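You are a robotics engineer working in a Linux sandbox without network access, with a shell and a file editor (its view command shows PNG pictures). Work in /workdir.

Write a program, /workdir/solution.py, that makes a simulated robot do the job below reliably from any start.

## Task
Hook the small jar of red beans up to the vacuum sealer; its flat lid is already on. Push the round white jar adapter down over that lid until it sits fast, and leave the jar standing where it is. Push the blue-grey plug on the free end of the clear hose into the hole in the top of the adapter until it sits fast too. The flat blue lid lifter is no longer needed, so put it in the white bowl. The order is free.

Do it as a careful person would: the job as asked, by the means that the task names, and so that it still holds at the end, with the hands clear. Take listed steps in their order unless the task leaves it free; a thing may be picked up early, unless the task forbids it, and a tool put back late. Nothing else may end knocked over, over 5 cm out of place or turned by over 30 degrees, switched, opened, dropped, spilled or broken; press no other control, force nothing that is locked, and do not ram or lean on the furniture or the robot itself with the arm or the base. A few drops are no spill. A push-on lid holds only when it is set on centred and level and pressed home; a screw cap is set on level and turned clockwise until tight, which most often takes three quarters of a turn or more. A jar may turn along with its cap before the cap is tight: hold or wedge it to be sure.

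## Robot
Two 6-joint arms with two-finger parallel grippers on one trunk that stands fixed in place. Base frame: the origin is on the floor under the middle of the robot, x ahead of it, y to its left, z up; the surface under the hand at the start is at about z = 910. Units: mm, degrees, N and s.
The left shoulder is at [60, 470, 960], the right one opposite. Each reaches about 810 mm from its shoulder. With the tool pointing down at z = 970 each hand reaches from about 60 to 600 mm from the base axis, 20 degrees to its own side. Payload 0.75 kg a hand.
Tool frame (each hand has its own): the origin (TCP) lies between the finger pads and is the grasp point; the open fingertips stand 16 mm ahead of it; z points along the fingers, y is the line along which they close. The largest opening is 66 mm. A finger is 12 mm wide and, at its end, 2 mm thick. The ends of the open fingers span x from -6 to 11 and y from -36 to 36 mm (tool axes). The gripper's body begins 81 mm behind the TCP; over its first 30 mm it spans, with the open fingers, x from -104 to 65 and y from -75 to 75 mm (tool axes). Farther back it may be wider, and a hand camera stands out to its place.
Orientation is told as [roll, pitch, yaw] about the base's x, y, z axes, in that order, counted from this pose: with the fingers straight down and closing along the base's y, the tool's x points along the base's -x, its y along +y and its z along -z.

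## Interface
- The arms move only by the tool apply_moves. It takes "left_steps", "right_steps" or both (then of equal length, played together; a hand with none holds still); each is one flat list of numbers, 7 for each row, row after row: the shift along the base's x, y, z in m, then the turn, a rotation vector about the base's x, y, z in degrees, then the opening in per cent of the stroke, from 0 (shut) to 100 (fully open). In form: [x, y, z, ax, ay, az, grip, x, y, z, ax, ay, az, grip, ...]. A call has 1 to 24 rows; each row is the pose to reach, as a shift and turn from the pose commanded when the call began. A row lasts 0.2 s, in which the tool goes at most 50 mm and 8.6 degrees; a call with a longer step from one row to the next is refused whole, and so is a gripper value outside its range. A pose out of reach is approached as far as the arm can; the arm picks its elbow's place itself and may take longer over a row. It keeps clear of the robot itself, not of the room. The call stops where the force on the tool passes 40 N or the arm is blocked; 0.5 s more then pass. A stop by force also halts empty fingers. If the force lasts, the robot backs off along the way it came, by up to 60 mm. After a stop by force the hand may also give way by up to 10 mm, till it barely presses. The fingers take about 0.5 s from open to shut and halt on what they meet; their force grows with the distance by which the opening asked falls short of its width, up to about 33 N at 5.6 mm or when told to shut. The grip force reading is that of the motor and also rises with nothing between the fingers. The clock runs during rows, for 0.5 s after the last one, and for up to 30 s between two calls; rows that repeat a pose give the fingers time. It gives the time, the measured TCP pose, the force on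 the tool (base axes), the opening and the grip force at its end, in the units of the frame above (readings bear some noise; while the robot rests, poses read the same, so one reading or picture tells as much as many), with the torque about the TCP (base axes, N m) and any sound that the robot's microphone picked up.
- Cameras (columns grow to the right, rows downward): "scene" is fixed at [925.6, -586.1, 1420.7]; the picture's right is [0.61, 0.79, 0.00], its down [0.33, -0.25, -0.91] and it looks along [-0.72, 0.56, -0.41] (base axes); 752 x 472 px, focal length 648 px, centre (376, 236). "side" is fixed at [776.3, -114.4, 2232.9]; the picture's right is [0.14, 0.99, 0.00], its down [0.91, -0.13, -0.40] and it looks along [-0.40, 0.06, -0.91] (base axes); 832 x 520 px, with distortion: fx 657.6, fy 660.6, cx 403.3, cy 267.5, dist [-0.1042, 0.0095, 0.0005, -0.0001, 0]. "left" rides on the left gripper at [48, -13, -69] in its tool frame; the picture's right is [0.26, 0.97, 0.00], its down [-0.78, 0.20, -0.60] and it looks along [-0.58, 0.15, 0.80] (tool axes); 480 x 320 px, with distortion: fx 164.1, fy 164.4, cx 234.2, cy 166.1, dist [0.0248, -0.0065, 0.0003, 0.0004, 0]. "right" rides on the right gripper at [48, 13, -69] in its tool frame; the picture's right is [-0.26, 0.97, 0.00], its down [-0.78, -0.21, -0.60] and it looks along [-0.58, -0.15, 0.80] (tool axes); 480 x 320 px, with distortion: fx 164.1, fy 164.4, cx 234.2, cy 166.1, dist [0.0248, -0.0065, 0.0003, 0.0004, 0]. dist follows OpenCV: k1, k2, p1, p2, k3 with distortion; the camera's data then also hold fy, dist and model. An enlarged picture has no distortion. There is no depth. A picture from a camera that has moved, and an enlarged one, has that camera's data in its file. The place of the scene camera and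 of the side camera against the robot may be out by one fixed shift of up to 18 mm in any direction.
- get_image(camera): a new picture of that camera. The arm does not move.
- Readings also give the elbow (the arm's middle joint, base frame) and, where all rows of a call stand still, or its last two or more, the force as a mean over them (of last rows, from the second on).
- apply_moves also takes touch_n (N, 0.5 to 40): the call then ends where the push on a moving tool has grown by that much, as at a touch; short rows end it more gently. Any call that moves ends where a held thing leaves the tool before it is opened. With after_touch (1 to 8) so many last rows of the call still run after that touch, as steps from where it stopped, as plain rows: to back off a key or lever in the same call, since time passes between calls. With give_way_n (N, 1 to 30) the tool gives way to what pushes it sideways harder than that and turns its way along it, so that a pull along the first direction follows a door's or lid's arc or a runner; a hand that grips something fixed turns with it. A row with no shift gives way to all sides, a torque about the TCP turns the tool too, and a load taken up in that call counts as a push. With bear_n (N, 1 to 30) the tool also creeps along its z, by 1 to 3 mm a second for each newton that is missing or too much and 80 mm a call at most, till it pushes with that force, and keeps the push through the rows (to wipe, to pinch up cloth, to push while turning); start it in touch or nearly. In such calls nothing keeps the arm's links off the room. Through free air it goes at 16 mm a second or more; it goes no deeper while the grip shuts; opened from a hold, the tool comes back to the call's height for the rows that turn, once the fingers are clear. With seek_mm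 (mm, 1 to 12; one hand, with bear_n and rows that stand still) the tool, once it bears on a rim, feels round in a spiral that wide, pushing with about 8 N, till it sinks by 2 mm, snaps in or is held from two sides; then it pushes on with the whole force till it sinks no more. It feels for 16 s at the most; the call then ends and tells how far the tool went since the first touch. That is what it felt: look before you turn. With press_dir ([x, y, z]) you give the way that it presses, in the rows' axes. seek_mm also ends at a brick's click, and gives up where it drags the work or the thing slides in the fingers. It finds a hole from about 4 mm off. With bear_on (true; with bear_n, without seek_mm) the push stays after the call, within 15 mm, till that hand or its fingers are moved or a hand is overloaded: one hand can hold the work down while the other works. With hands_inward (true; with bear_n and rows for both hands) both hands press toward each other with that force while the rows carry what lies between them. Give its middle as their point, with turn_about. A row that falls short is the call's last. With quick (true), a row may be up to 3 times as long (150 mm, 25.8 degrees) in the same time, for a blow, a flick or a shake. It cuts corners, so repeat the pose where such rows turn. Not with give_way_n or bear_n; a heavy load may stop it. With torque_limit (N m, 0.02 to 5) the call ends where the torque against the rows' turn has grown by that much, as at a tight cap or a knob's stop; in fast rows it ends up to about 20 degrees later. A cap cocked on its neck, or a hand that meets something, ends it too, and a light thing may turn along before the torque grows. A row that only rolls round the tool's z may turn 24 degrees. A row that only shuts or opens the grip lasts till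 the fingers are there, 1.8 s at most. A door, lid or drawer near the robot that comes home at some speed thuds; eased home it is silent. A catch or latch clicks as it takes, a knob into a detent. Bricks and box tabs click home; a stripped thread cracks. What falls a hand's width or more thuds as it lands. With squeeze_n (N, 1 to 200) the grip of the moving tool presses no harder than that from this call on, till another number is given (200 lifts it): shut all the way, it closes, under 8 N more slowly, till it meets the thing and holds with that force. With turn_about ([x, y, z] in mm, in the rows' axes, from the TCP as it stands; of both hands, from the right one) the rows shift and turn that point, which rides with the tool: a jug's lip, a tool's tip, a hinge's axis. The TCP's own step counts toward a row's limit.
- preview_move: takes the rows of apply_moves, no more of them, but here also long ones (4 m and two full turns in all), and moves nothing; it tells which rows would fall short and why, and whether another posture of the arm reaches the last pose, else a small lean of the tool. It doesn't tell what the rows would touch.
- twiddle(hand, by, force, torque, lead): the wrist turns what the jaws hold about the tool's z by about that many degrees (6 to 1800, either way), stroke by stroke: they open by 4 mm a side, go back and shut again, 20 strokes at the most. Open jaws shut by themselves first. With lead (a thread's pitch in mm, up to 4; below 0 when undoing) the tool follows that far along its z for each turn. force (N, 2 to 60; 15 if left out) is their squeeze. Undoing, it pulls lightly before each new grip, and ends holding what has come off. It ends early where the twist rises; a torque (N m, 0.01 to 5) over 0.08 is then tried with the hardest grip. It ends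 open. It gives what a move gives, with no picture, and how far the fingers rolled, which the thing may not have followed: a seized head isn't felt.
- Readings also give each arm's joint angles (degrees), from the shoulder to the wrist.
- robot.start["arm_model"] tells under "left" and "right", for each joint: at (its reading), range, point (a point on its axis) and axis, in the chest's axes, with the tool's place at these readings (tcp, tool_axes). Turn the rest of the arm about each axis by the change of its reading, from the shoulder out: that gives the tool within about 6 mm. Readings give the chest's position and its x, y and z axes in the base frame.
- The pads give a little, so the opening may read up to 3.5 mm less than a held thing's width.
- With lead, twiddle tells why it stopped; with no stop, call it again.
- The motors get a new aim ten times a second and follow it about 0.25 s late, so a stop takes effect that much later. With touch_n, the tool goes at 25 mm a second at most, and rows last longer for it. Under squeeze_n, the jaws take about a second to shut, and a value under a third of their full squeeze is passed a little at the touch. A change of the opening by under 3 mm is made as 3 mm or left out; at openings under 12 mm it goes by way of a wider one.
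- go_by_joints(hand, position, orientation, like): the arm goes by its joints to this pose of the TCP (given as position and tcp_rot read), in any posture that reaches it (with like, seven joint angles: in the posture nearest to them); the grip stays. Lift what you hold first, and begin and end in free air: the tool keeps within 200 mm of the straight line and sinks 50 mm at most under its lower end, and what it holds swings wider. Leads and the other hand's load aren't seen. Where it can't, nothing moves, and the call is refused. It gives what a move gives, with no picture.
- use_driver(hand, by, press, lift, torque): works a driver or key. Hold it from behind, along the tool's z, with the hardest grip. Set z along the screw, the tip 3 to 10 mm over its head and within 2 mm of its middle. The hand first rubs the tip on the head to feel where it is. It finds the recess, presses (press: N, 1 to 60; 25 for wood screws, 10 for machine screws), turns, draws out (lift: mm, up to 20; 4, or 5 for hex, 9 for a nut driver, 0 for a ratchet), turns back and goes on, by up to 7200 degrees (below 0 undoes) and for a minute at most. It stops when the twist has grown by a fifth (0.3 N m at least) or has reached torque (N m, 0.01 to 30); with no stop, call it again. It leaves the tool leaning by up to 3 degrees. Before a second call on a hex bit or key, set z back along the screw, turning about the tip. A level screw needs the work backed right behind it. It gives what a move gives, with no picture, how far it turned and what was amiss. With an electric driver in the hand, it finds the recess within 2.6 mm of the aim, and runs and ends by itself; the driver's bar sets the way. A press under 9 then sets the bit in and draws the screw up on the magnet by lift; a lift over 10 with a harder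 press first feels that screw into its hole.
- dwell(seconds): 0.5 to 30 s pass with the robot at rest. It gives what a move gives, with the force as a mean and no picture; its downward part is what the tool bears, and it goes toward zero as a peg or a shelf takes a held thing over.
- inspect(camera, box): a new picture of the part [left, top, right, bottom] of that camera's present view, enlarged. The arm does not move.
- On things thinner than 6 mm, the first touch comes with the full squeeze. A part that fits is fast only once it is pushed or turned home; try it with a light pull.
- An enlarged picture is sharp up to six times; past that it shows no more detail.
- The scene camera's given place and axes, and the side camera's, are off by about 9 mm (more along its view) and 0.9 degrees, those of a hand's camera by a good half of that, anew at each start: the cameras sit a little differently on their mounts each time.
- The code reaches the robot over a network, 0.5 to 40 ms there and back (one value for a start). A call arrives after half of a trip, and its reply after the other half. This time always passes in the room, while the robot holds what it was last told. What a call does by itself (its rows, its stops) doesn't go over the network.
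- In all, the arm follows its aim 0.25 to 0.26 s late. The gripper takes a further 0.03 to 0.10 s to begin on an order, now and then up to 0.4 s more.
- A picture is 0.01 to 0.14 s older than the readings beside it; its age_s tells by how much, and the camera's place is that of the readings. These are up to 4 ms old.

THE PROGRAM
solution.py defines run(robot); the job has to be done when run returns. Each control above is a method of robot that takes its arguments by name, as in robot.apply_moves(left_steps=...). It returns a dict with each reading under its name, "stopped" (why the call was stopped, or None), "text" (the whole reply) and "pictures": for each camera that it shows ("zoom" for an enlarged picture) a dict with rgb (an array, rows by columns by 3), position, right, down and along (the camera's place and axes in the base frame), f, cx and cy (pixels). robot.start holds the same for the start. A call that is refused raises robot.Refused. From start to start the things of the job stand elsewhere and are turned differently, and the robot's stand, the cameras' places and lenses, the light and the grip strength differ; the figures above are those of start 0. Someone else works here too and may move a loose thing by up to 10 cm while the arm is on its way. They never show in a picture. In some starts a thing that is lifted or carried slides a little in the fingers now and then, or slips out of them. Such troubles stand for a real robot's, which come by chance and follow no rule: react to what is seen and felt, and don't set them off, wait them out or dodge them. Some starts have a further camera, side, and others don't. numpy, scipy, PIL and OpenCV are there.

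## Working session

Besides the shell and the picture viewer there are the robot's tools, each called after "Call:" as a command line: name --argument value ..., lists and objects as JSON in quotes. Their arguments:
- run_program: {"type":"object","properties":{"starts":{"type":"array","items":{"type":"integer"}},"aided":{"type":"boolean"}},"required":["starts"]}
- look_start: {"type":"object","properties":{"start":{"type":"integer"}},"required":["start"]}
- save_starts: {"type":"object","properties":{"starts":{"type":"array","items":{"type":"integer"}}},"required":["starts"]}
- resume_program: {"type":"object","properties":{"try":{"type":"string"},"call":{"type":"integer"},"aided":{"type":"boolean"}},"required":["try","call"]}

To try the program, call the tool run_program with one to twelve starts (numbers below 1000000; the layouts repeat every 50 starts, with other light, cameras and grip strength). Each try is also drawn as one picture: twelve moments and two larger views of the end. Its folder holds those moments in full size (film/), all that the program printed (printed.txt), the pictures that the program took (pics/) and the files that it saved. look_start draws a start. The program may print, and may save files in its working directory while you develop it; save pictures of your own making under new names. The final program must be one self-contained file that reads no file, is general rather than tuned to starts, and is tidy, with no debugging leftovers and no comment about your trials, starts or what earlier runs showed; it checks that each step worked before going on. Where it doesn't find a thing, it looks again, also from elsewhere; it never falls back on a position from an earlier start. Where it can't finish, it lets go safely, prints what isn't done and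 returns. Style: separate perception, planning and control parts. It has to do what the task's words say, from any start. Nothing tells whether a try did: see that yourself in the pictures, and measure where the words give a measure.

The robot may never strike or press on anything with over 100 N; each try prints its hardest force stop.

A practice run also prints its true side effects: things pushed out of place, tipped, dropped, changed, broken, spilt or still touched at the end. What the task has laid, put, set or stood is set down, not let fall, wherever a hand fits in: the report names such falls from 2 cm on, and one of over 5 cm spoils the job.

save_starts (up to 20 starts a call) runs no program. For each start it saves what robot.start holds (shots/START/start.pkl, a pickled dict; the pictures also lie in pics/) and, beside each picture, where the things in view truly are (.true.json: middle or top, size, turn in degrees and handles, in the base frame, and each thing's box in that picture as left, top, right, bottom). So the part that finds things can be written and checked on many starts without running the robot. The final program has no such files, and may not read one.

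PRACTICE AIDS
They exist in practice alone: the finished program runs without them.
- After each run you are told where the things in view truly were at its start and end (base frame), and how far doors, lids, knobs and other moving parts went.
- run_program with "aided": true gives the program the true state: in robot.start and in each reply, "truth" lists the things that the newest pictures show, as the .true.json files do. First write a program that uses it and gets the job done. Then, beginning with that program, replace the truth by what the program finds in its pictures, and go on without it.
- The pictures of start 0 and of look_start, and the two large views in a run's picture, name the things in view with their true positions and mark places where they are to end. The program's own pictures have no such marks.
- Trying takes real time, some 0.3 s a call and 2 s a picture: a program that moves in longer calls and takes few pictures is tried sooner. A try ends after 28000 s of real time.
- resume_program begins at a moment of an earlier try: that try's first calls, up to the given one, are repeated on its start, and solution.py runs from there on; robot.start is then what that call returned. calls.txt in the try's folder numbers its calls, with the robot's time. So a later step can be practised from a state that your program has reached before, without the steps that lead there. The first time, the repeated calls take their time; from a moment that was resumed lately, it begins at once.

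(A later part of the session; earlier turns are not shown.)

View /workdir/view/m1.png

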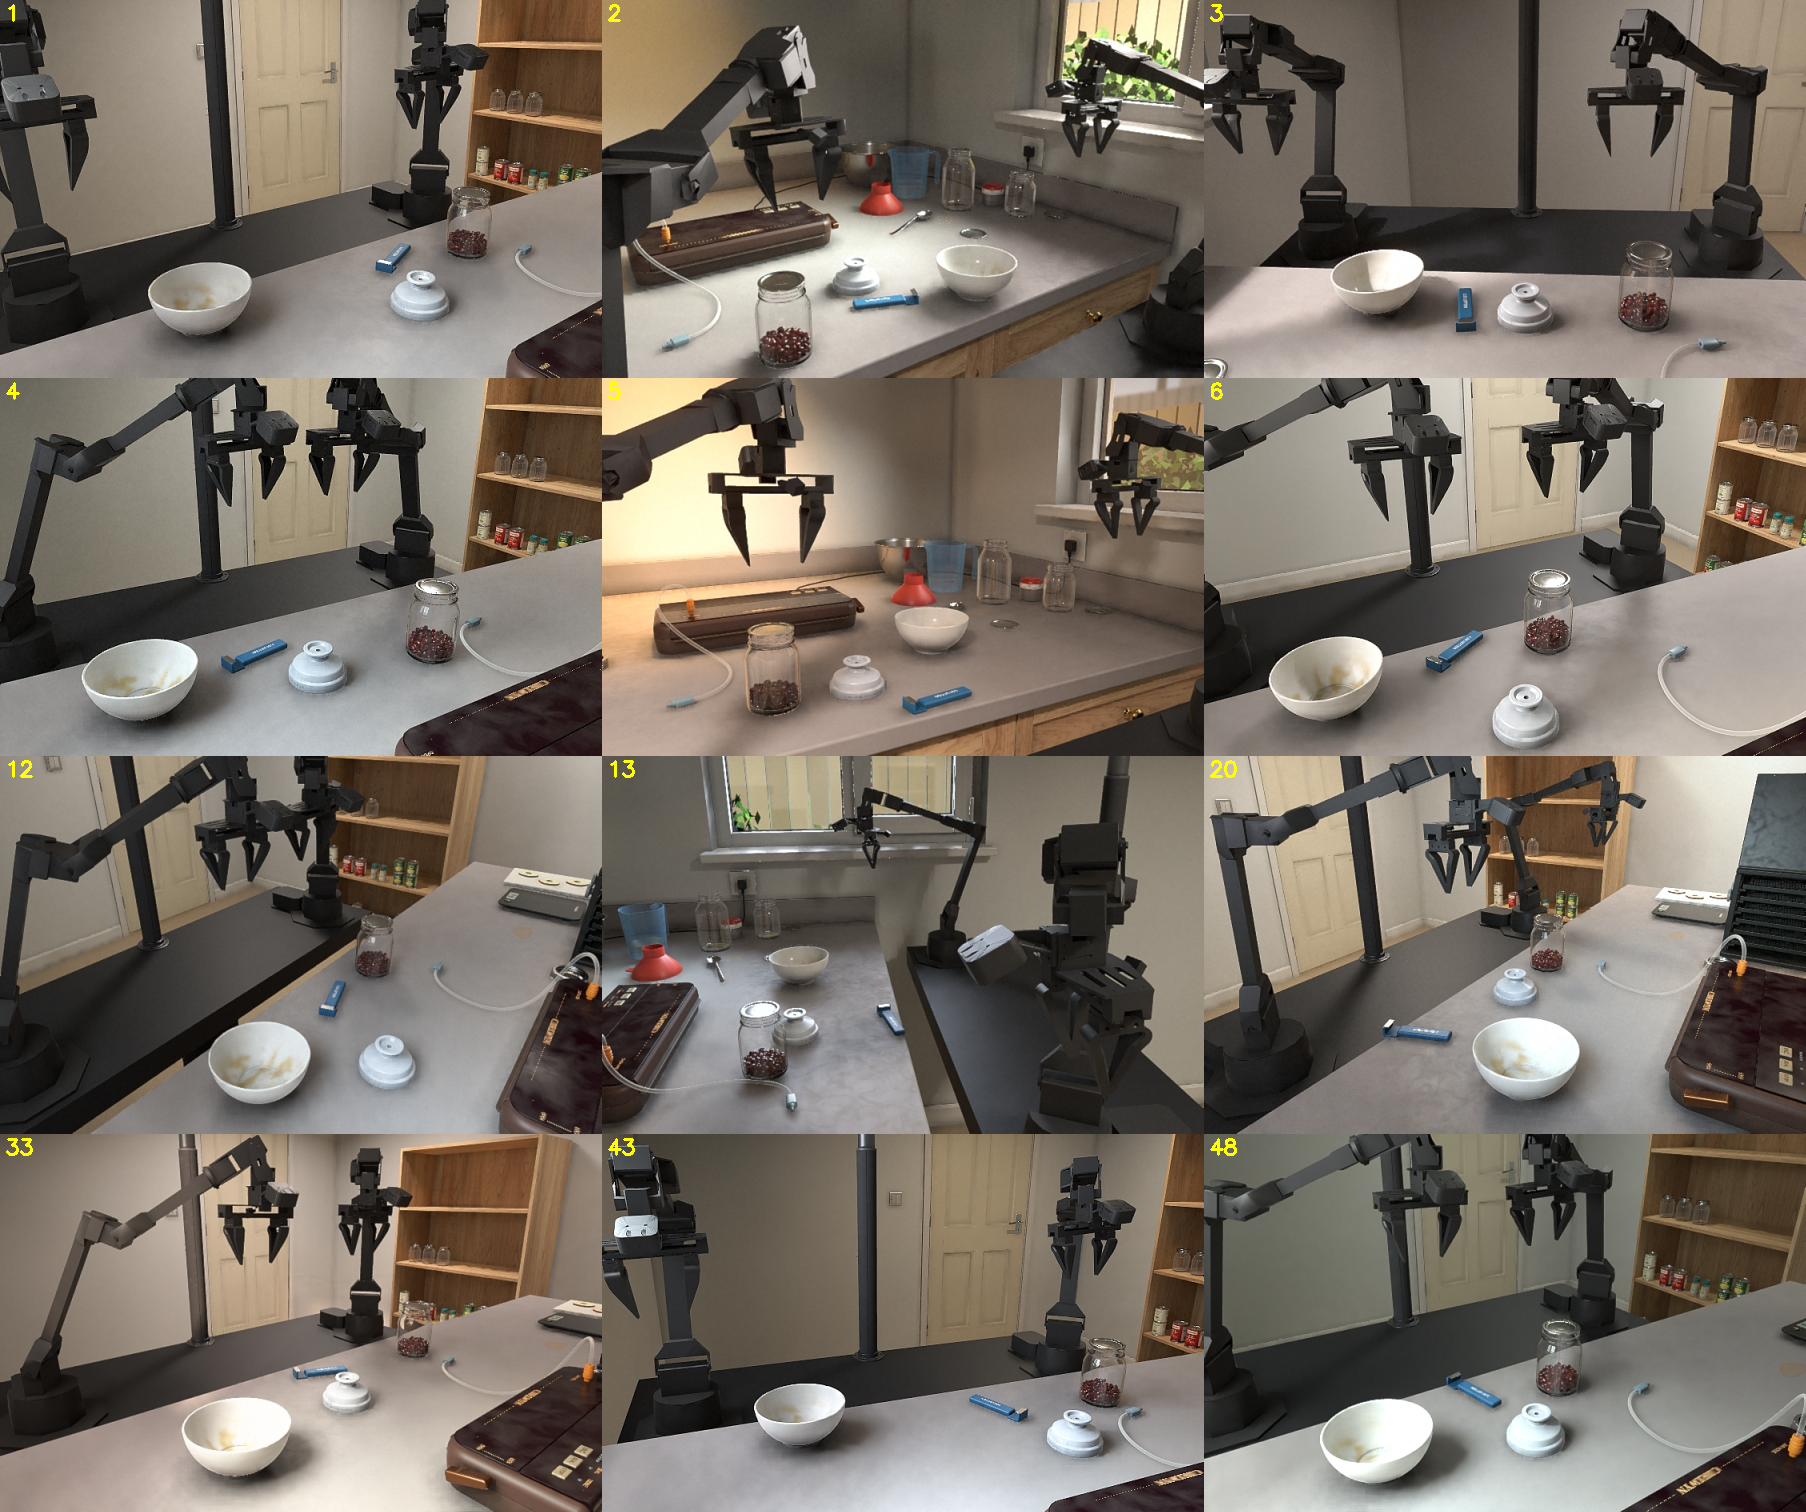

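View /workdir/view/m.png

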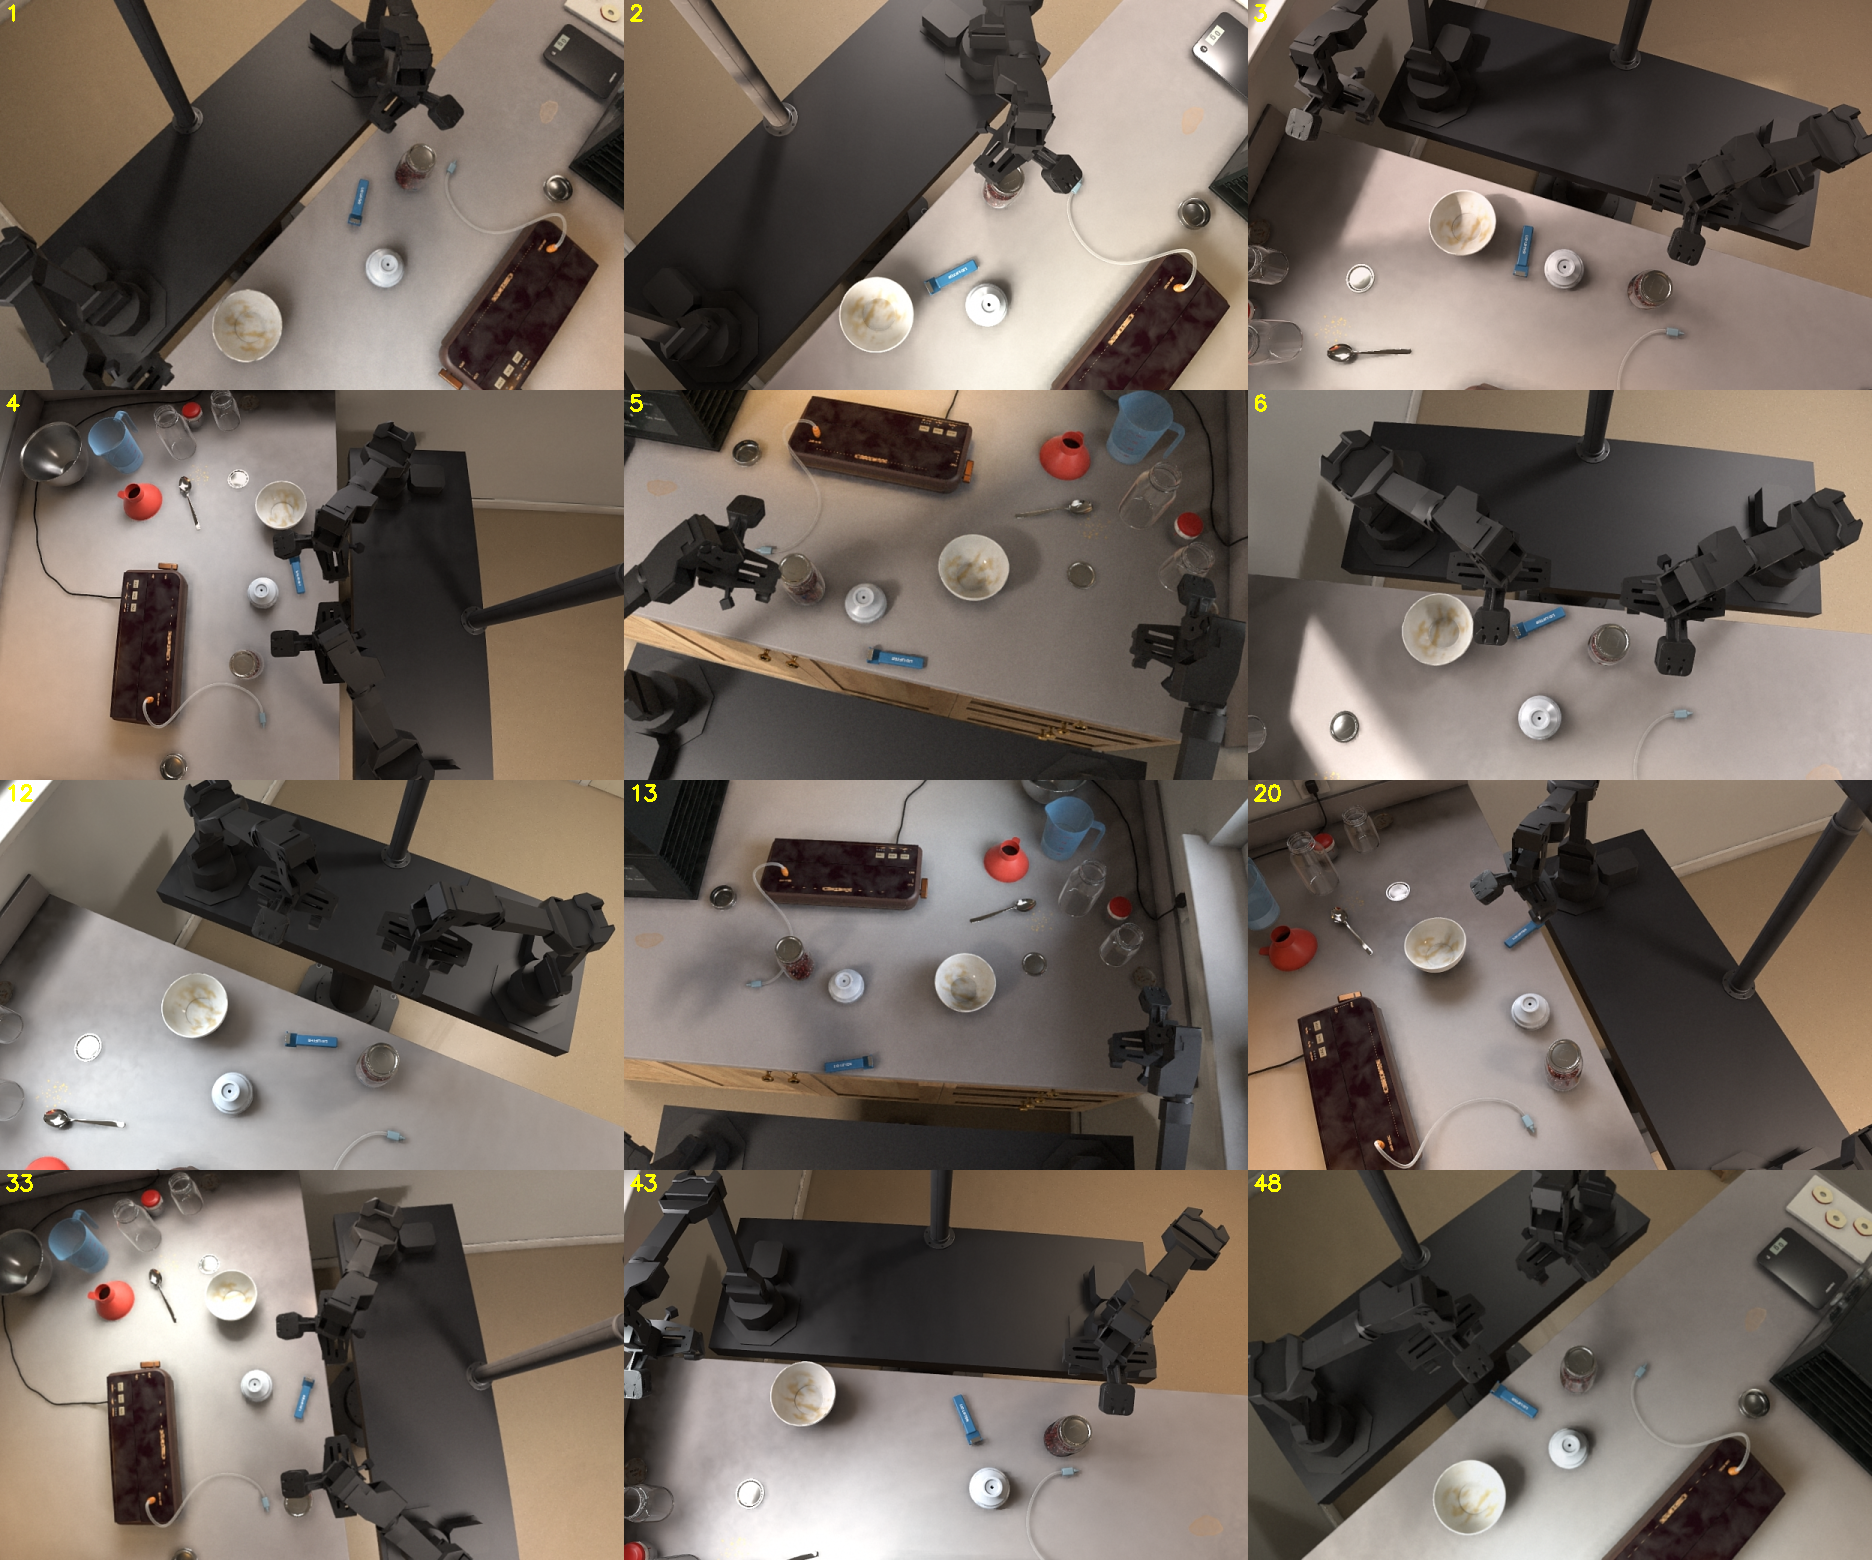

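```bash
cd /workdir; cat > solution.py <<'E'
import numpy as np, pickle
from scipy.spatial.transform import Rotation as Rot
def run(robot):
    S=robot.start
    print(S.keys())
    print(S['truth'])
    log=[]
    def proj(c,p):
        d=np.array(p)-c['position']; z=d@c['along']
        return c['cx']+c['f']*(d@c['right'])/z, c['cy']+c['f']*(d@c['down'])/z
    T=S['truth']
    if isinstance(T,dict): T=T.get('things',T)
    for cam in ('scene','side'):
        for t in T:
            if t['name'] in ('sealed bean jar lid','jar sealer adapter','lid lifter','grey hose plug'):
                u,v=proj(S['pictures'][cam],t['centre'])
                h=45
                try:
                    r=robot.inspect(camera=cam,box=[int(u-h*1.4),int(v-h),int(u+h*1.4),int(v+h)])
                    log.append(r); print(r['text'],{k:(v if k!='rgb' else v.shape) for k,v in r['pictures']['zoom'].items()})
                except robot.Refused as e: print('refused',e)
    r=robot.apply_moves(left_steps=[0.03,0.03,0,0,0,0,100, 0.06,0.06,0,0,0,0,100,0.09,0.09,-.01,0,0,0,100,0.11,0.12,-.04,0,0,0,100,0.11,0.15,-.07,0,0,0,100,0.11,0.15,-.11,0,0,0,100,0.11,0.15,-.15,0,0,0,100,0.11,0.15,-.18,0,0,0,100])
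    print(r['text'], r.keys(), r['pictures'].keys()); log.append(r)
    r=robot.get_image(camera='left'); print(r['text']); log.append(r)
    r=robot.inspect(camera='left',box=[160,80,320,200]); print(r['text'],{k:(v if k!='rgb' else v.shape) for k,v in r['pictures']['zoom'].items()}); log.append(r)
    r=robot.inspect(camera='left',box=[0,0,480,320]); print(r['text'],{k:(v if k!='rgb' else v.shape) for k,v in r['pictures']['zoom'].items()}); log.append(r)
    r=robot.inspect(camera='left',box=[220,100,260,140]); print(r['text'],{k:(v if k!='rgb' else v.shape) for k,v in r['pictures']['zoom'].items()}); log.append(r)
    r=robot.preview_move(left_steps=[0.5,0.5,0,0,0,0,100]); print(r)
    pickle.dump(log,open('log.pkl','wb'))
E
```

```text
(no output)
```

Call:
run_program --starts '[6]' --aided true

```text
start 6: the program ran to its end; ended at 2 s after 14 calls; force stops 0; side effects: none; picture: runs/004_start6/film.png
truly, at the start (base frame, mm): sealed bean jar middle [316.0, 62.0, 971.0], turned -122.0 degrees; jar sealer adapter middle [477.0, -65.0, 936.0], turned -67.0 degrees; lid lifter middle [275.0, -87.0, 919.0], turned -61.0 degrees; used dish top [320.0, -292.0, 918.0], turned -8.0 degrees; sealed bean jar lid middle [316.0, 62.0, 1032.0], turned 168.0 degrees; used dish middle [320.0, -292.0, 944.0], turned -8.0 degrees; grey hose plug middle [442.0, 239.0, 916.0], turned -78.0 degrees; clear hose middle [609.0, 190.0, 956.0]
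truly, at the end (base frame, mm): sealed bean jar middle [316.0, 62.0, 971.0], turned -122.0 degrees; jar sealer adapter middle [477.0, -65.0, 936.0], turned -67.0 degrees; lid lifter middle [275.0, -87.0, 919.0], turned -61.0 degrees; used dish top [320.0, -292.0, 918.0], turned -8.0 degrees; grey hose plug middle [442.0, 239.0, 916.0], turned -78.0 degrees; sealed bean jar lid middle [316.0, 62.0, 1032.0], turned 168.0 degrees; clear hose middle [609.0, 190.0, 956.0]; used dish middle [320.0, -292.0, 944.0], turned -8.0 degrees; screw band middle [685.0, 372.0, 919.0], turned -90.0 degrees; flat jar lid middle [685.0, 372.0, 912.0], turned 70.0 degrees; sealer lid middle [720.0, 44.0, 963.0], turned to -0.0 degrees (shut 0.0, open 100.0)
truly, parts that move: sealer lid turns from 0 (shut) to 100 (open) degrees: -0 at the start, -0 to -0 on the way, -0 at the end
5.7]), 'right': array([-0.2565,  0.9665,  0.0066]), 'down': array([0.7823, 0.2035, 0.5887]), 'along': array([ 0.5676,  0.1562, -0.8084]), 'f': 166.4, 'cx': 234.2, 'cy': 165.7, 'age_s': 0.056, 'rgb': (320, 480, 3)}
8.04 times; it has an f, cx and cy of its own {'position': array([ 331.6,  252. , 1055.6]), 'right': array([-0.2565,  0.9665,  0.0065]), 'down': array([0.7823, 0.2036, 0.5887]), 'along': array([ 0.5677,  0.1562, -0.8083]), 'f': 1319.3, 'cx': 193.6, 'cy': 528.9, 'age_s': 0.042, 'rgb': (320, 480, 3)}
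{'stopped': None, 'text': 'left hand would fall short: row 1 (row 1: the arm is stretched; short by 362.0 mm and 0.0 degrees; no clear posture reaches the last pose from here)', 'left hand would fall short': 'row 1 (row 1: the arm is stretched; short by 362.0 mm and 0.0 degrees; no clear posture reaches the last pose from here)', 'truth': [{'name': 'sealed bean jar', 'centre': [316.0, 62.0, 971.0], 'size': [81.0, 81.0, 122.0], 'yaw': -122.0, 'tilt': 0, 'foot_top_z': [910.0, 1032.0]}, {'name': 'jar sealer adapter', 'centre': [477.0, -65.0, 936.0], 'size': [90.0, 90.0, 52.0], 'yaw': -67.0, 'tilt': 0, 'foot_top_z': [910.0, 962.0]}, {'name': 'lid lifter', 'centre': [275.0, -87.0, 919.0], 'size': [118.0, 32.0, 18.0], 'yaw': -61.0, 'tilt': 0, 'foot_top_z': [910.0, 928.0]}, {'name': 'used dish', 'top': [320.0, -292.0, 918.0], 'size': [54.0, 54.0], 'yaw': -8.0}, {'name': 'grey hose plug', 'centre': [442.0, 239.0, 916.0], 'size': [12.0, 17.0, 39.0], 'yaw': -78.0, 'tilt': 90, 'foot_top_z': [910.0, 922.0]}, {'name': 'sealed bean jar lid', 'centre': [316.0, 62.0, 1032.0], 'size': [68.0, 68.0, 3.0], 'yaw': 168.0, 'tilt': 0, 'foot_top_z': [1030.0, 1034.0]}, {'name': 'clear hose', 'centre': [609.0, 190.0, 956.0], 'corners': [[730.0, 184.0, 1016.0], [696.0, 245.0, 1026.0], [444.0, 222.0, 915.0], [469.0, 175.0, 914.0]], 'top_z': 1042.0}, {'name': 'used dish', 'centre': [320.0, -292.0, 944.0], 'size': [150.0, 148.0, 68.0], 'yaw': -8.0, 'tilt': 0, 'foot_top_z': [910.0, 978.0]}, {'name': 'screw band', 'centre': [685.0, 372.0, 919.0], 'size': [73.0, 71.0, 17.0], 'yaw': -90.0, 'tilt': 0, 'foot_top_z': [910.0, 927.0]}, {'name': 'flat jar lid', 'centre': [685.0, 372.0, 912.0], 'size': [68.0, 68.0, 3.0], 'yaw': 70.0, 'tilt': 0, 'foot_top_z': [910.0, 913.0]}, {'name': 'sealer lid', 'centre': [720.0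, 44.0, 963.0], 'handles': [[672.0, 43.0, 960.0]], 'moves': 'turns', 'axis': [0.0, 1.0, 0.0], 'pivot': [772.0, 43.0, 978.0], 'now': -0.0, 'shut_open': [0.0, 100.0]}], 'pictures': {}}
```

```bash
cd /workdir; ls -R runs | head -80; cat runs/004_start6/calls.txt; cut -c1-600 runs/004_start6/printed.txt | head -60
```

```text
runs:
004_start6

runs/004_start6:
calls.txt
film
film.png
log.pkl
pics
printed.txt
solution.py

runs/004_start6/film:
00_0s.png
01_0s.png
02_0s.png
03_0s.png
04_0s.png
05_0s.png
06_2s.png
07_2s.png
08_2s.png
09_2s.png
10_2s.png
11_2s.png

runs/004_start6/pics:
000_left.json
000_left.png
000_right.json
000_right.png
000_scene.json
000_scene.png
000_side.json
000_side.png
001_zoom.json
001_zoom.png
002_zoom.json
002_zoom.png
003_zoom.json
003_zoom.png
004_zoom.json
004_zoom.png
005_zoom.json
005_zoom.png
006_zoom.json
006_zoom.png
007_zoom.json
007_zoom.png
008_zoom.json
008_zoom.png
010_left.json
010_left.png
011_zoom.json
011_zoom.png
012_zoom.json
012_zoom.png
013_zoom.json
013_zoom.png
1 0.1 s inspect
2 0.1 s inspect
3 0.1 s inspect
4 0.1 s inspect
5 0.1 s inspect
6 0.2 s inspect
7 0.2 s inspect
8 0.2 s inspect
9 2.3 s apply_moves
10 2.3 s get_image
11 2.4 s inspect
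12 2.4 s inspect
13 2.4 s inspect
14 2.4 s preview_move
dict_keys(['stopped', 'text', 'time_s', 'left_position', 'left_tcp_rot', 'left_ft_force', 'left_wrist_torque', 'left_opening', 'left_finger_force', 'left_joint angles', 'left_elbow', 'right_position', 'right_tcp_rot', 'right_ft_force', 'right_wrist_torque', 'right_opening', 'right_finger_force', 'right_joint angles', 'right_elbow', 'chest position', 'chest axes', 'truth', 'pictures', 'arm_model'])
[{'name': 'sealed bean jar', 'centre': [316.0, 62.0, 971.0], 'size': [81.0, 81.0, 122.0], 'yaw': -122.0, 'tilt': 0, 'foot_top_z': [910.0, 1032.0]}, {'name': 'jar sealer adapter', 'centre': [477.0, -65.0, 936.0], 'size': [90.0, 90.0, 52.0], 'yaw': -67.0, 'tilt': 0, 'foot_top_z': [910.0, 962.0]}, {'name': 'lid lifter', 'centre': [275.0, -87.0, 919.0], 'size': [118.0, 32.0, 18.0], 'yaw': -61.0, 'tilt': 0, 'foot_top_z': [910.0, 928.0]}, {'name': 'used dish', 'top': [320.0, -292.0, 918.0], 'size': [54.0, 54.0], 'yaw': -8.0}, {'name': 'sealed bean jar lid', 'centre': [316.0, 62.0, 1032.0], 'size': [
5.24 times; it has an f, cx and cy of its own {'position': array([ 961.4, -327.5, 1394.2]), 'right': array([0.4205, 0.9073, 0.    ]), 'down': array([ 0.3885, -0.1801, -0.9037]), 'along': array([-0.8199,  0.38  , -0.4282]), 'f': 3362.9, 'cx': 213.4, 'cy': -629.3, 'age_s': 0.083, 'rgb': (472, 752, 3)}
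5.24 times; it has an f, cx and cy of its own {'position': array([ 961.4, -327.5, 1394.2]), 'right': array([0.4205, 0.9073, 0.    ]), 'down': array([ 0.3885, -0.1801, -0.9037]), 'along': array([-0.8199,  0.38  , -0.4282]), 'f': 3362.9, 'cx': 654.0, 'cy': -230.8, 'age_s': 0.093, 'rgb': (472, 752, 3)}
5.24 times; it has an f, cx and cy of its own {'position': array([ 961.4, -327.5, 1394.2]), 'right': array([0.4205, 0.9073, 0.    ]), 'down': array([ 0.3885, -0.1801, -0.9037]), 'along': array([-0.8199,  0.38  , -0.4282]), 'f': 3362.9, 'cx': 45.6, 'cy': 215.0, 'age_s': 0.046, 'rgb': (472, 752, 3)}
5.24 times; it has an f, cx and cy of its own {'position': array([ 961.4, -327.5, 1394.2]), 'right': array([0.4205, 0.9073, 0.    ]), 'down': array([ 0.3885, -0.1801, -0.9037]), 'along': array([-0.8199,  0.38  , -0.4282]), 'f': 3362.9, 'cx': -798.8, 'cy': -272.7, 'age_s': 0.056, 'rgb': (472, 752, 3)}
5.63 times; it has an f, cx and cy of its own {'position': array([ 430.4,  -34.2, 1879.3]), 'right': array([-0.095 ,  0.9955,  0.    ]), 'down': array([ 0.9718,  0.0927, -0.2168]), 'along': array([-0.2158, -0.0206, -0.9762]), 'f': 3334.0, 'cx': 549.3, 'cy': -644.0, 'age_s': 0.057, 'rgb': (518, 832, 3)}
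5.76 times; it has an f, cx and cy of its own {'position': array([ 430.4,  -34.2, 1879.3]), 'right': array([-0.095 ,  0.9955,  0.    ]), 'down': array([ 0.9718,  0.0927, -0.2168]), 'along': array([-0.2158, -0.0206, -0.9762]), 'f': 3414.3, 'cx': 550.7, 'cy': 77.4, 'age_s': 0.087, 'rgb': (518, 832, 3)}
5.73 times; it has an f, cx and cy of its own {'position': array([ 430.4,  -34.2, 1879.3]), 'right': array([-0.095 ,  0.9955,  0.    ]), 'down': array([ 0.9718,  0.0927, -0.2168]), 'along': array([-0.2158, -0.0206, -0.9762]), 'f': 3393.8, 'cx': -9.9, 'cy': -65.8, 'age_s': 0.04, 'rgb': (518, 832, 3)}
5.47 times; it has an f, cx and cy of its own {'position': array([ 430.4,  -34.2, 1879.3]), 'right': array([-0.095 ,  0.9955,  0.    ]), 'down': array([ 0.9718,  0.0927, -0.2168]), 'along': array([-0.2158, -0.0206, -0.9762]), 'f': 3241.8, 'cx': -545.1, 'cy': -606.5, 'age_s': 0.05, 'rgb': (518, 832, 3)}
time_s: 2.3
left_position: [376.8, 264.6, 988.5]
left_tcp_rot: [0.3, 0.5, 0.0]
left_ft_force: [6.6, -5.2, 4.8]
left_wrist_torque: [0.19, 0.33, 0.06]
left_opening: 66.1
left_finger_force: 0.0
left_joint angles: [32.9, 5.2, 0.0, 97.3, 0.1, 78.1, 32.9]
left_elbow: [132.9, 423.1, 1253.0]
right_position: [254.5, -138.5, 1165.5]
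right_tcp_rot: [-0.4, 0.2, 0.0]
right_ft_force: [-3.8, -6.9, -7.3]
right_wrist_torque: [0.25, -0.21, -0.03]
right_opening: 66.1
right_finger_force: 0.1
right_joint angles: [59.6, 10.0, 0.0, 56.4, 0.0, 114.1, 59.6]
right_elbow: [116.1, -374.0, 1245.0]
left joints allow a turn about the tool's z of: [200.0, -140.0]
chest position: [0.1, 0.1, 960.0]
chest axes: [[1.0, 0.0, 0.0], [0.0, 1.0, 0.0], [0.0, 0.0, 1.0]] dict_keys(['stopped', 'text', 'time_s', 'left_position', 'left_tcp_rot', 'left_ft_force', 'left_wrist_torque', 'left_opening', 'left_finger_force', 'left_joint angles', 'left_elbow', 'right_position', 'right_tcp_rot', 'right_ft_force', 'right_wrist_torque', 'right_opening', 'right_finger_force', 'right_joint angles', 'right_elbow', "left joints allow a turn about the tool's z of", 'chest position', 'chest axes', 'truth', 'pictures']) dict_keys([])
taken
2.68 times; it has an f, cx and cy of its own {'position': array([ 331.6,  252. , 1055.8]), 'right': array([-0.2565,  0.9665,  0.0067]), 'down': array([0.7823, 0.2035, 0.5886]), 'along': array([ 0.5676,  0.1563, -0.8084]), 'f': 440.1, 'cx': 224.8, 'cy': 229.2, 'age_s': 0.046, 'rgb': (320, 480, 3)}
1.01 times; it has an f, cx and cy of its own {'position': array([ 331.6,  252. , 1055.7]), 'right': array([-0.2565,  0.9665,  0.0066]), 'down': array([0.7823, 0.2035, 0.5887]), 'along': array([ 0.5676,  0.1562, -0.8084]), 'f': 166.4, 'cx': 234.2, 'cy': 165.7, 'age_s': 0.056, 'rgb': (320, 480, 3)}
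8.04 times; it has an f, cx and cy of its own {'position': array([ 331.6,  252. , 1055.6]), 'right': array([-0.2565,  0.9665,  0.0065]), 'down': array([0.7823, 0.2036, 0.5887]), 'along': array([ 0.5677,  0.1562, -0.8083]), 'f': 1319.3, 'cx': 193.6, 'cy': 528.9, 'age_s': 0.042, 'rgb': (320, 480, 3)}
{'stopped': None, 'text': 'left hand would fall short: row 1 (row 1: the arm is stretched; short by 362.0 mm and 0.0 degrees; no clear posture reaches the last pose from here)', 'left hand would fall short': 'row 1 (row 1: the arm is stretched; short by 362.0 mm and 0.0 degrees; no clear posture reaches the last pose from here)', 'truth': [{'name': 'sealed bean jar', 'centre': [316.0, 62.0, 971.0], 'size': [81.0, 81.0, 122.0], 'yaw': -122.0, 'tilt': 0, 'foot_top_z': [910.0, 1032.0]}, {'name': 'jar sealer adapter', 'centre': [477.0, -65.0, 936.0], 'size': [90.0, 90.0, 52.0], 'yaw': -67.0, 'tilt
```

```bash
cd /workdir; cat > tools/grid.py <<'E'
import sys,numpy as np,cv2
cols=int(sys.argv[1]); sc=float(sys.argv[2]); fs=sys.argv[3:]
ims=[]
for f in fs:
    im=cv2.imread(f); im=cv2.resize(im,None,fx=sc,fy=sc,interpolation=cv2.INTER_AREA if sc<1 else cv2.INTER_CUBIC)
    cv2.putText(im,'/'.join(f.split('/')[-3::2])[:-4],(5,14),0,0.45,(0,255,255),1); ims.append(im)
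h=max(i.shape[0] for i in ims);w=max(i.shape[1] for i in ims)
rows=(len(ims)+cols-1)//cols
M=np.zeros((rows*h,cols*w,3),np.uint8)
for k,i in enumerate(ims): M[k//cols*h:k//cols*h+i.shape[0],k%cols*w:k%cols*w+i.shape[1]]=i
cv2.imwrite('view/m.png',M)
E
python3 tools/grid.py 3 0.75 runs/004_start6/pics/00[1-8]_zoom.png runs/004_start6/pics/01*png
```

```text
(no output)
```

View /workdir/view/m.png

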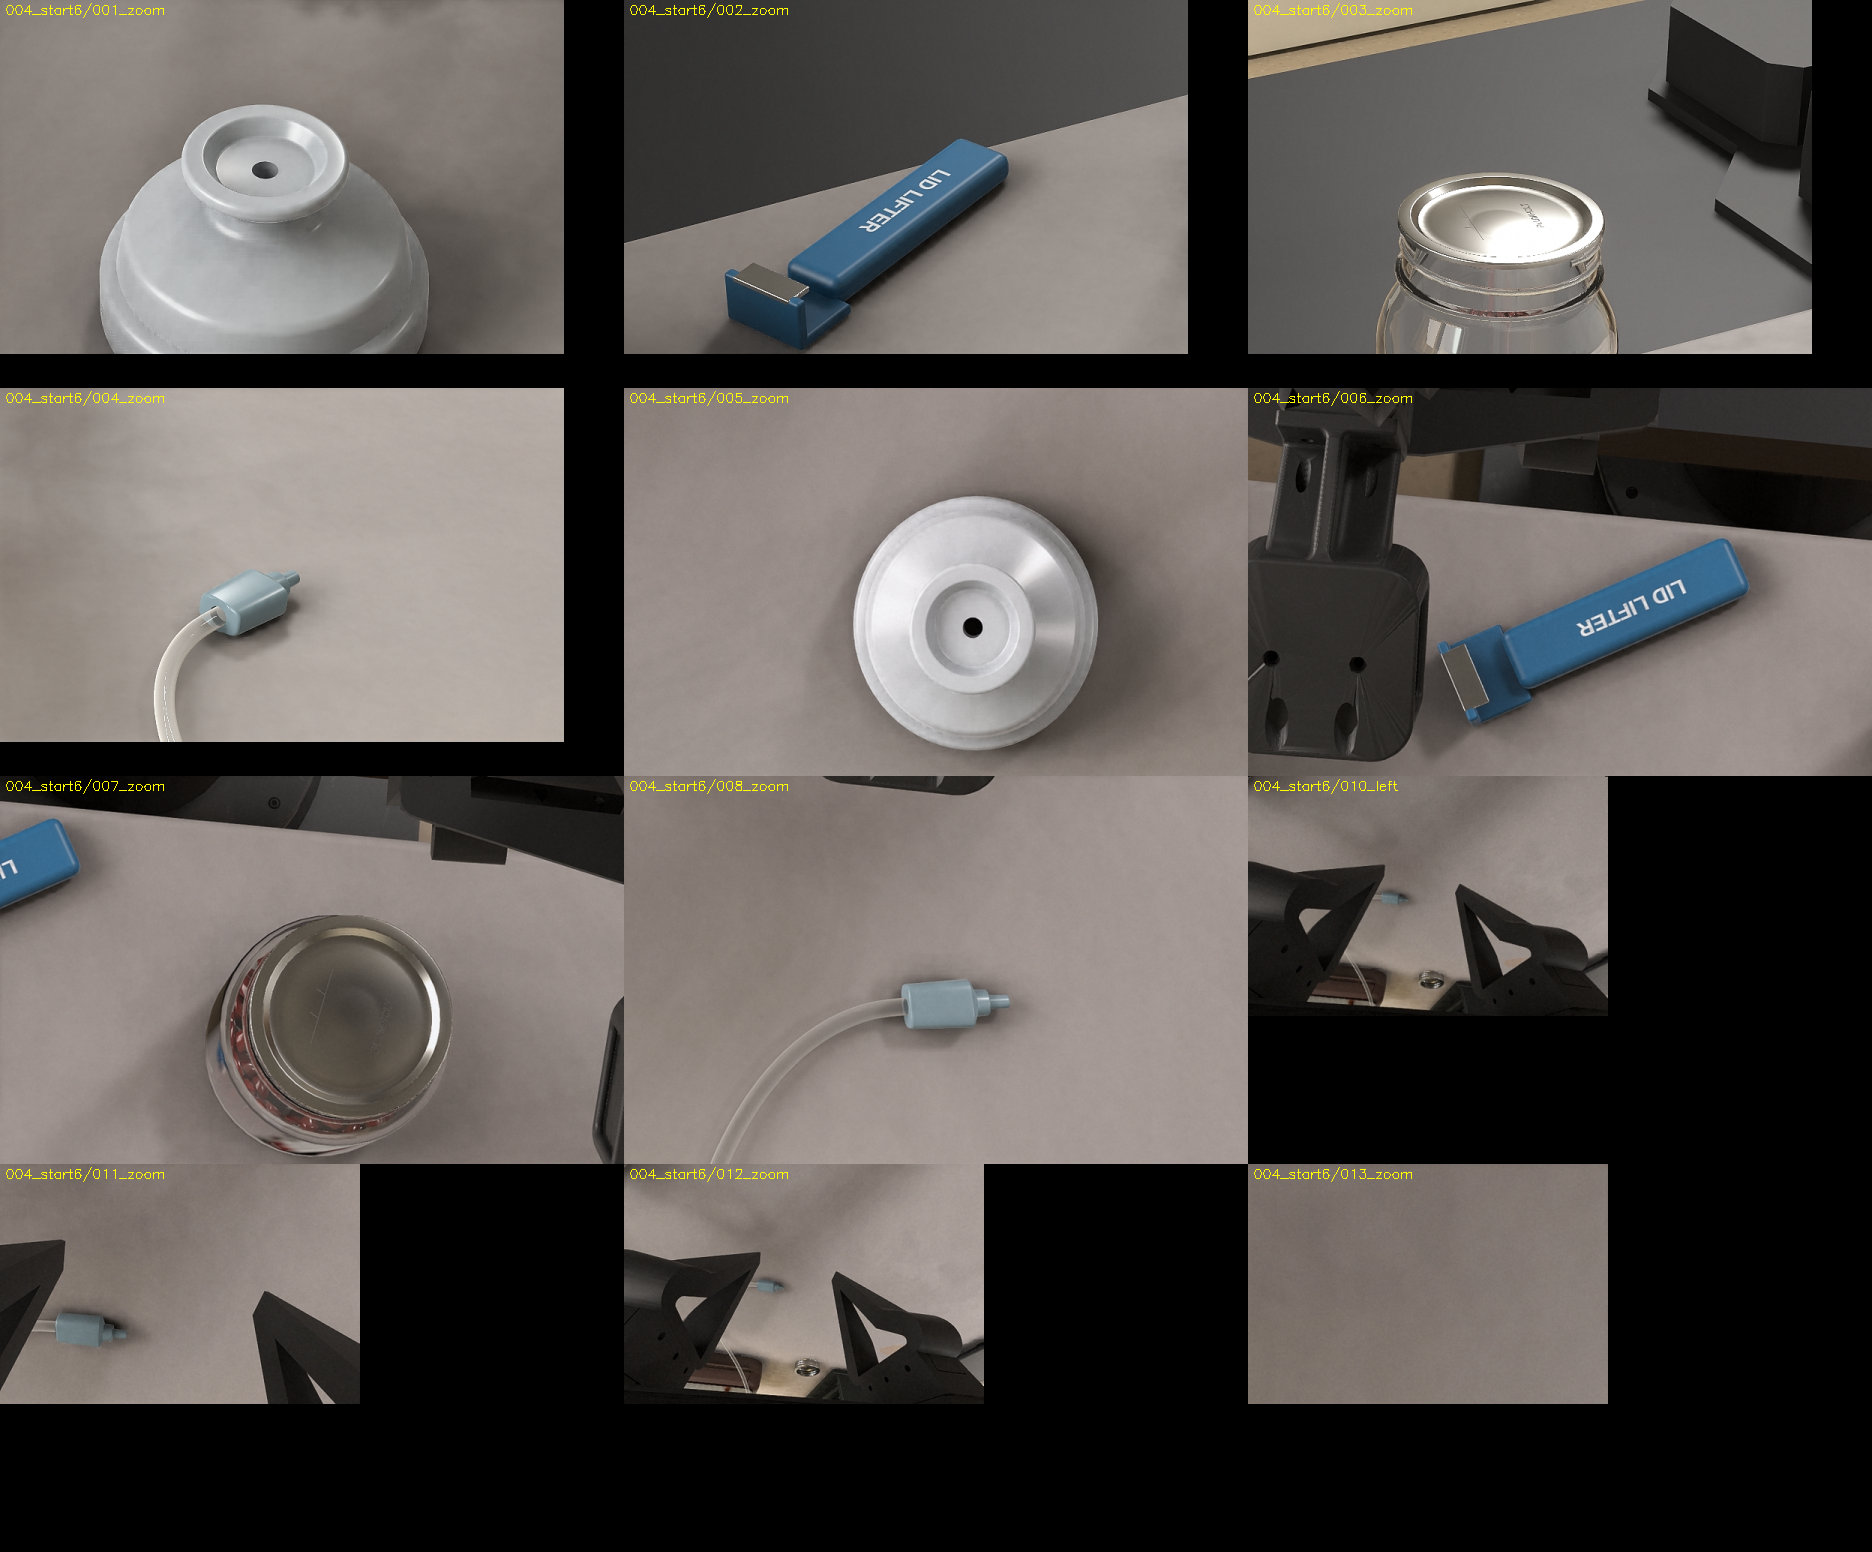

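```bash
mkdir -p /workdir/exp; cd /workdir; cat > exp/lib.py <<'E'
import numpy as np, pickle, cv2
from scipy.spatial.transform import Rotation as Rot
R0=np.diag([-1.,1,-1])
SH={'left':np.array([60,470,960.]),'right':np.array([60,-470,960.])}
def unit(v): v=np.asarray(v,float); return v/np.linalg.norm(v)
def rotv(v): return Rot.from_rotvec(np.asarray(v,float),degrees=True).as_matrix()
def rvec(R): return Rot.from_matrix(R).as_rotvec(degrees=True)
def toolR(heading,tilt,roll=0):
    return rotv([0,0,heading])@rotv([0,-tilt,0])@R0@rotv([0,0,roll])
def head(hand,p):
    d=np.asarray(p,float)-SH[hand]; return np.degrees(np.arctan2(d[1],d[0]))
def proj(c,p):
    d=np.asarray(p,float)-c['position']; z=d@c['along']
    return np.array([c['cx']+c['f']*(d@c['right'])/z, c['cy']+c['f']*(d@c['down'])/z]),z
class Bot:
    def __init__(s,robot):
        s.r=robot; s.st=dict(robot.start); s.log=[]; s.truth={}; s.n=0
        s.grip={h:(100 if s.st[h+'_opening']>60 else 0) for h in SH}
        s.cam={k:v for k,v in robot.start['pictures'].items()}
        s._t(robot.start)
    def _t(s,r):
        for t in r.get('truth',[]):
            if 'centre' in t: s.truth[t['name']]=t
    def call(s,name,tag='',**kw):
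        r=getattr(s.r,name)(**kw); s.n+=1
        s._t(r)
        for k,v in r.items():
            if k.startswith(('left_','right_')): s.st[k]=v
        s.log.append(dict(n=s.n,name=name,tag=tag,kw=kw,r=r,st={k:v for k,v in s.st.items() if k.startswith(('left_','right_'))},truth=dict(s.truth)))
        return r
    def pose(s,h):
        return np.array(s.st[h+'_position']),Rot.from_euler('xyz',s.st[h+'_tcp_rot'],degrees=True).as_matrix()@R0
    def show(s,h,r,tag=''):
        extra=[l for l in r['text'].split('\n') if not l.startswith(('left_','right_','chest','time_s','left joints','right joints'))]
        print(s.n,tag,'t',r.get('time_s'),s.st[h+'_position'],s.st[h+'_tcp_rot'],'F',s.st[h+'_ft_force'],'op',s.st[h+'_opening'],s.st[h+'_finger_force'],r['stopped'],extra)
    def step(s,h,dp,dr=(0,0,0),mm=35,deg=7,hold=1,tag='',quiet=False,**kw):
        dp=np.asarray(dp,float); dr=np.asarray(dr,float)
        n=max(1,int(np.ceil(max(np.linalg.norm(dp)/mm,np.linalg.norm(dr)/deg))))
        done=0
        while done<n:
            m=min(n-done,24-hold)
            rows=[[*(dp*k/n/1000),*(dr*k/n),s.grip[h]] for k in range(1,m+1)]
            done+=m
            if done==n: rows+=[rows[-1]]*hold
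            r=s.call('apply_moves',tag,**{h+'_steps':[float(x) for row in rows for x in row]},**kw)
            if r['stopped']: break
        if not quiet: s.show(h,r,tag)
        return r
    def goto(s,h,p,R=None,tol=1.0,it=3,tag='',**kw):
        for i in range(it):
            q,Q=s.pose(h)
            dp=np.asarray(p)-q; dr=rvec(R@Q.T) if R is not None else np.zeros(3)
            if i and np.linalg.norm(dp)<tol and np.linalg.norm(dr)<0.7: break
            r=s.step(h,dp,dr,tag=tag+' err %s'%np.round(dp,1),**kw)
            if r['stopped']: break
        return r
    def setgrip(s,h,g,rows=3,**kw):
        s.grip[h]=g
        r=s.call('apply_moves','grip',**{h+'_steps':[0,0,0,0,0,0,g]*rows},**kw); s.show(h,r,'grip'); return r
    def camera(s,cam):
        c=dict(s.cam[cam])
        if cam in SH:
            p,R=s.pose(cam); sg=-1 if cam=='left' else 1
            c['position']=p+R@[48,13*sg,-69]; c['right']=R@[-.26*sg,.97,0]; c['down']=R@[-.78,-.205*sg,-.6]; c['along']=R@[-.58,-.15*sg,.8]
        return c
    def zoom(s,cam,p,rad,tag=''):
        c=s.camera(cam); uv,z=proj(c,p); H,W=c['rgb'].shape[:2]
        hh=min(max(rad*c['f']/z,H/12),H/2); hw=hh*W/H
        u=np.clip(uv[0],hw,W-hw); v=np.clip(uv[1],hh,H-hh)
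        r=s.call('inspect',tag,camera=cam,box=[int(u-hw),int(v-hh),int(u+hw),int(v+hh)]); return r['pictures']['zoom']
    def pic(s,cam,tag=''): return s.call('get_image',tag,camera=cam)['pictures'][cam]
    def T(s,name):
        k=[n for n in s.truth if n==name][0]; return np.array(s.truth[k]['centre'])
    def pt(s,*names):
        for n in names: print('   truth',{k:v for k,v in s.truth[n].items() if k!='size'})
    def save(s): pickle.dump(s.log,open('log.pkl','wb'))
AD,JAR,LID,PLUG,LIFT,BOWL='jar sealer adapter','sealed bean jar','sealed bean jar lid','grey hose plug','lid lifter','used dish'
def run(robot):
    b=Bot(robot)
    try: main(b)
    finally: b.save()
E
cat > exp/e1.py <<'E'
def main(b):
    h='left'; A=b.T(AD); K=np.array([A[0],A[1],957.])
    hd=head(h,A); R=toolR(hd,30)
    b.goto(h,K+[0,0,100],R,tag='above')
    b.pic(h); b.zoom(h,A,75)
    b.goto(h,K+[0,0,50],R,tag='above2')
    b.zoom(h,A,65); b.zoom(h,K,35)
    for d in ([2,0,0],[2,0,0],[2,0,0],[-2,0,0],[-2,0,0],[-2,0,0],[0,2,0],[0,2,0],[0,2,0],[0,-2,0],[0,-2,0],[0,-2,0],[0,0,-2],[0,0,-2],[0,0,-2],[0,0,2],[0,0,2],[0,0,2]):
        b.step(h,d,tag=str(d)); b.zoom(h,A,65,tag='small')
    for d in ([20,0,0],[-40,0,0],[20,0,0],[0,20,0],[0,-40,0],[0,20,0],[0,0,30],[0,0,-30]):
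        b.step(h,d,tag=str(d)); b.zoom(h,A,65,tag='big')
    b.goto(h,K+[0,0,25],R,tag='above3')
    b.pic(h); b.zoom(h,A,65); b.zoom('scene',K,70); b.zoom('side',K,70)
    b.setgrip(h,50); b.zoom(h,b.pose(h)[0],45,'fingers')
    b.setgrip(h,0); b.zoom(h,b.pose(h)[0],35,'fingers'); b.pic(h)
    b.setgrip(h,100); b.zoom(h,b.pose(h)[0],45,'fingers')
E
cat exp/lib.py exp/e1.py > solution.py
```

```text
(no output)
```

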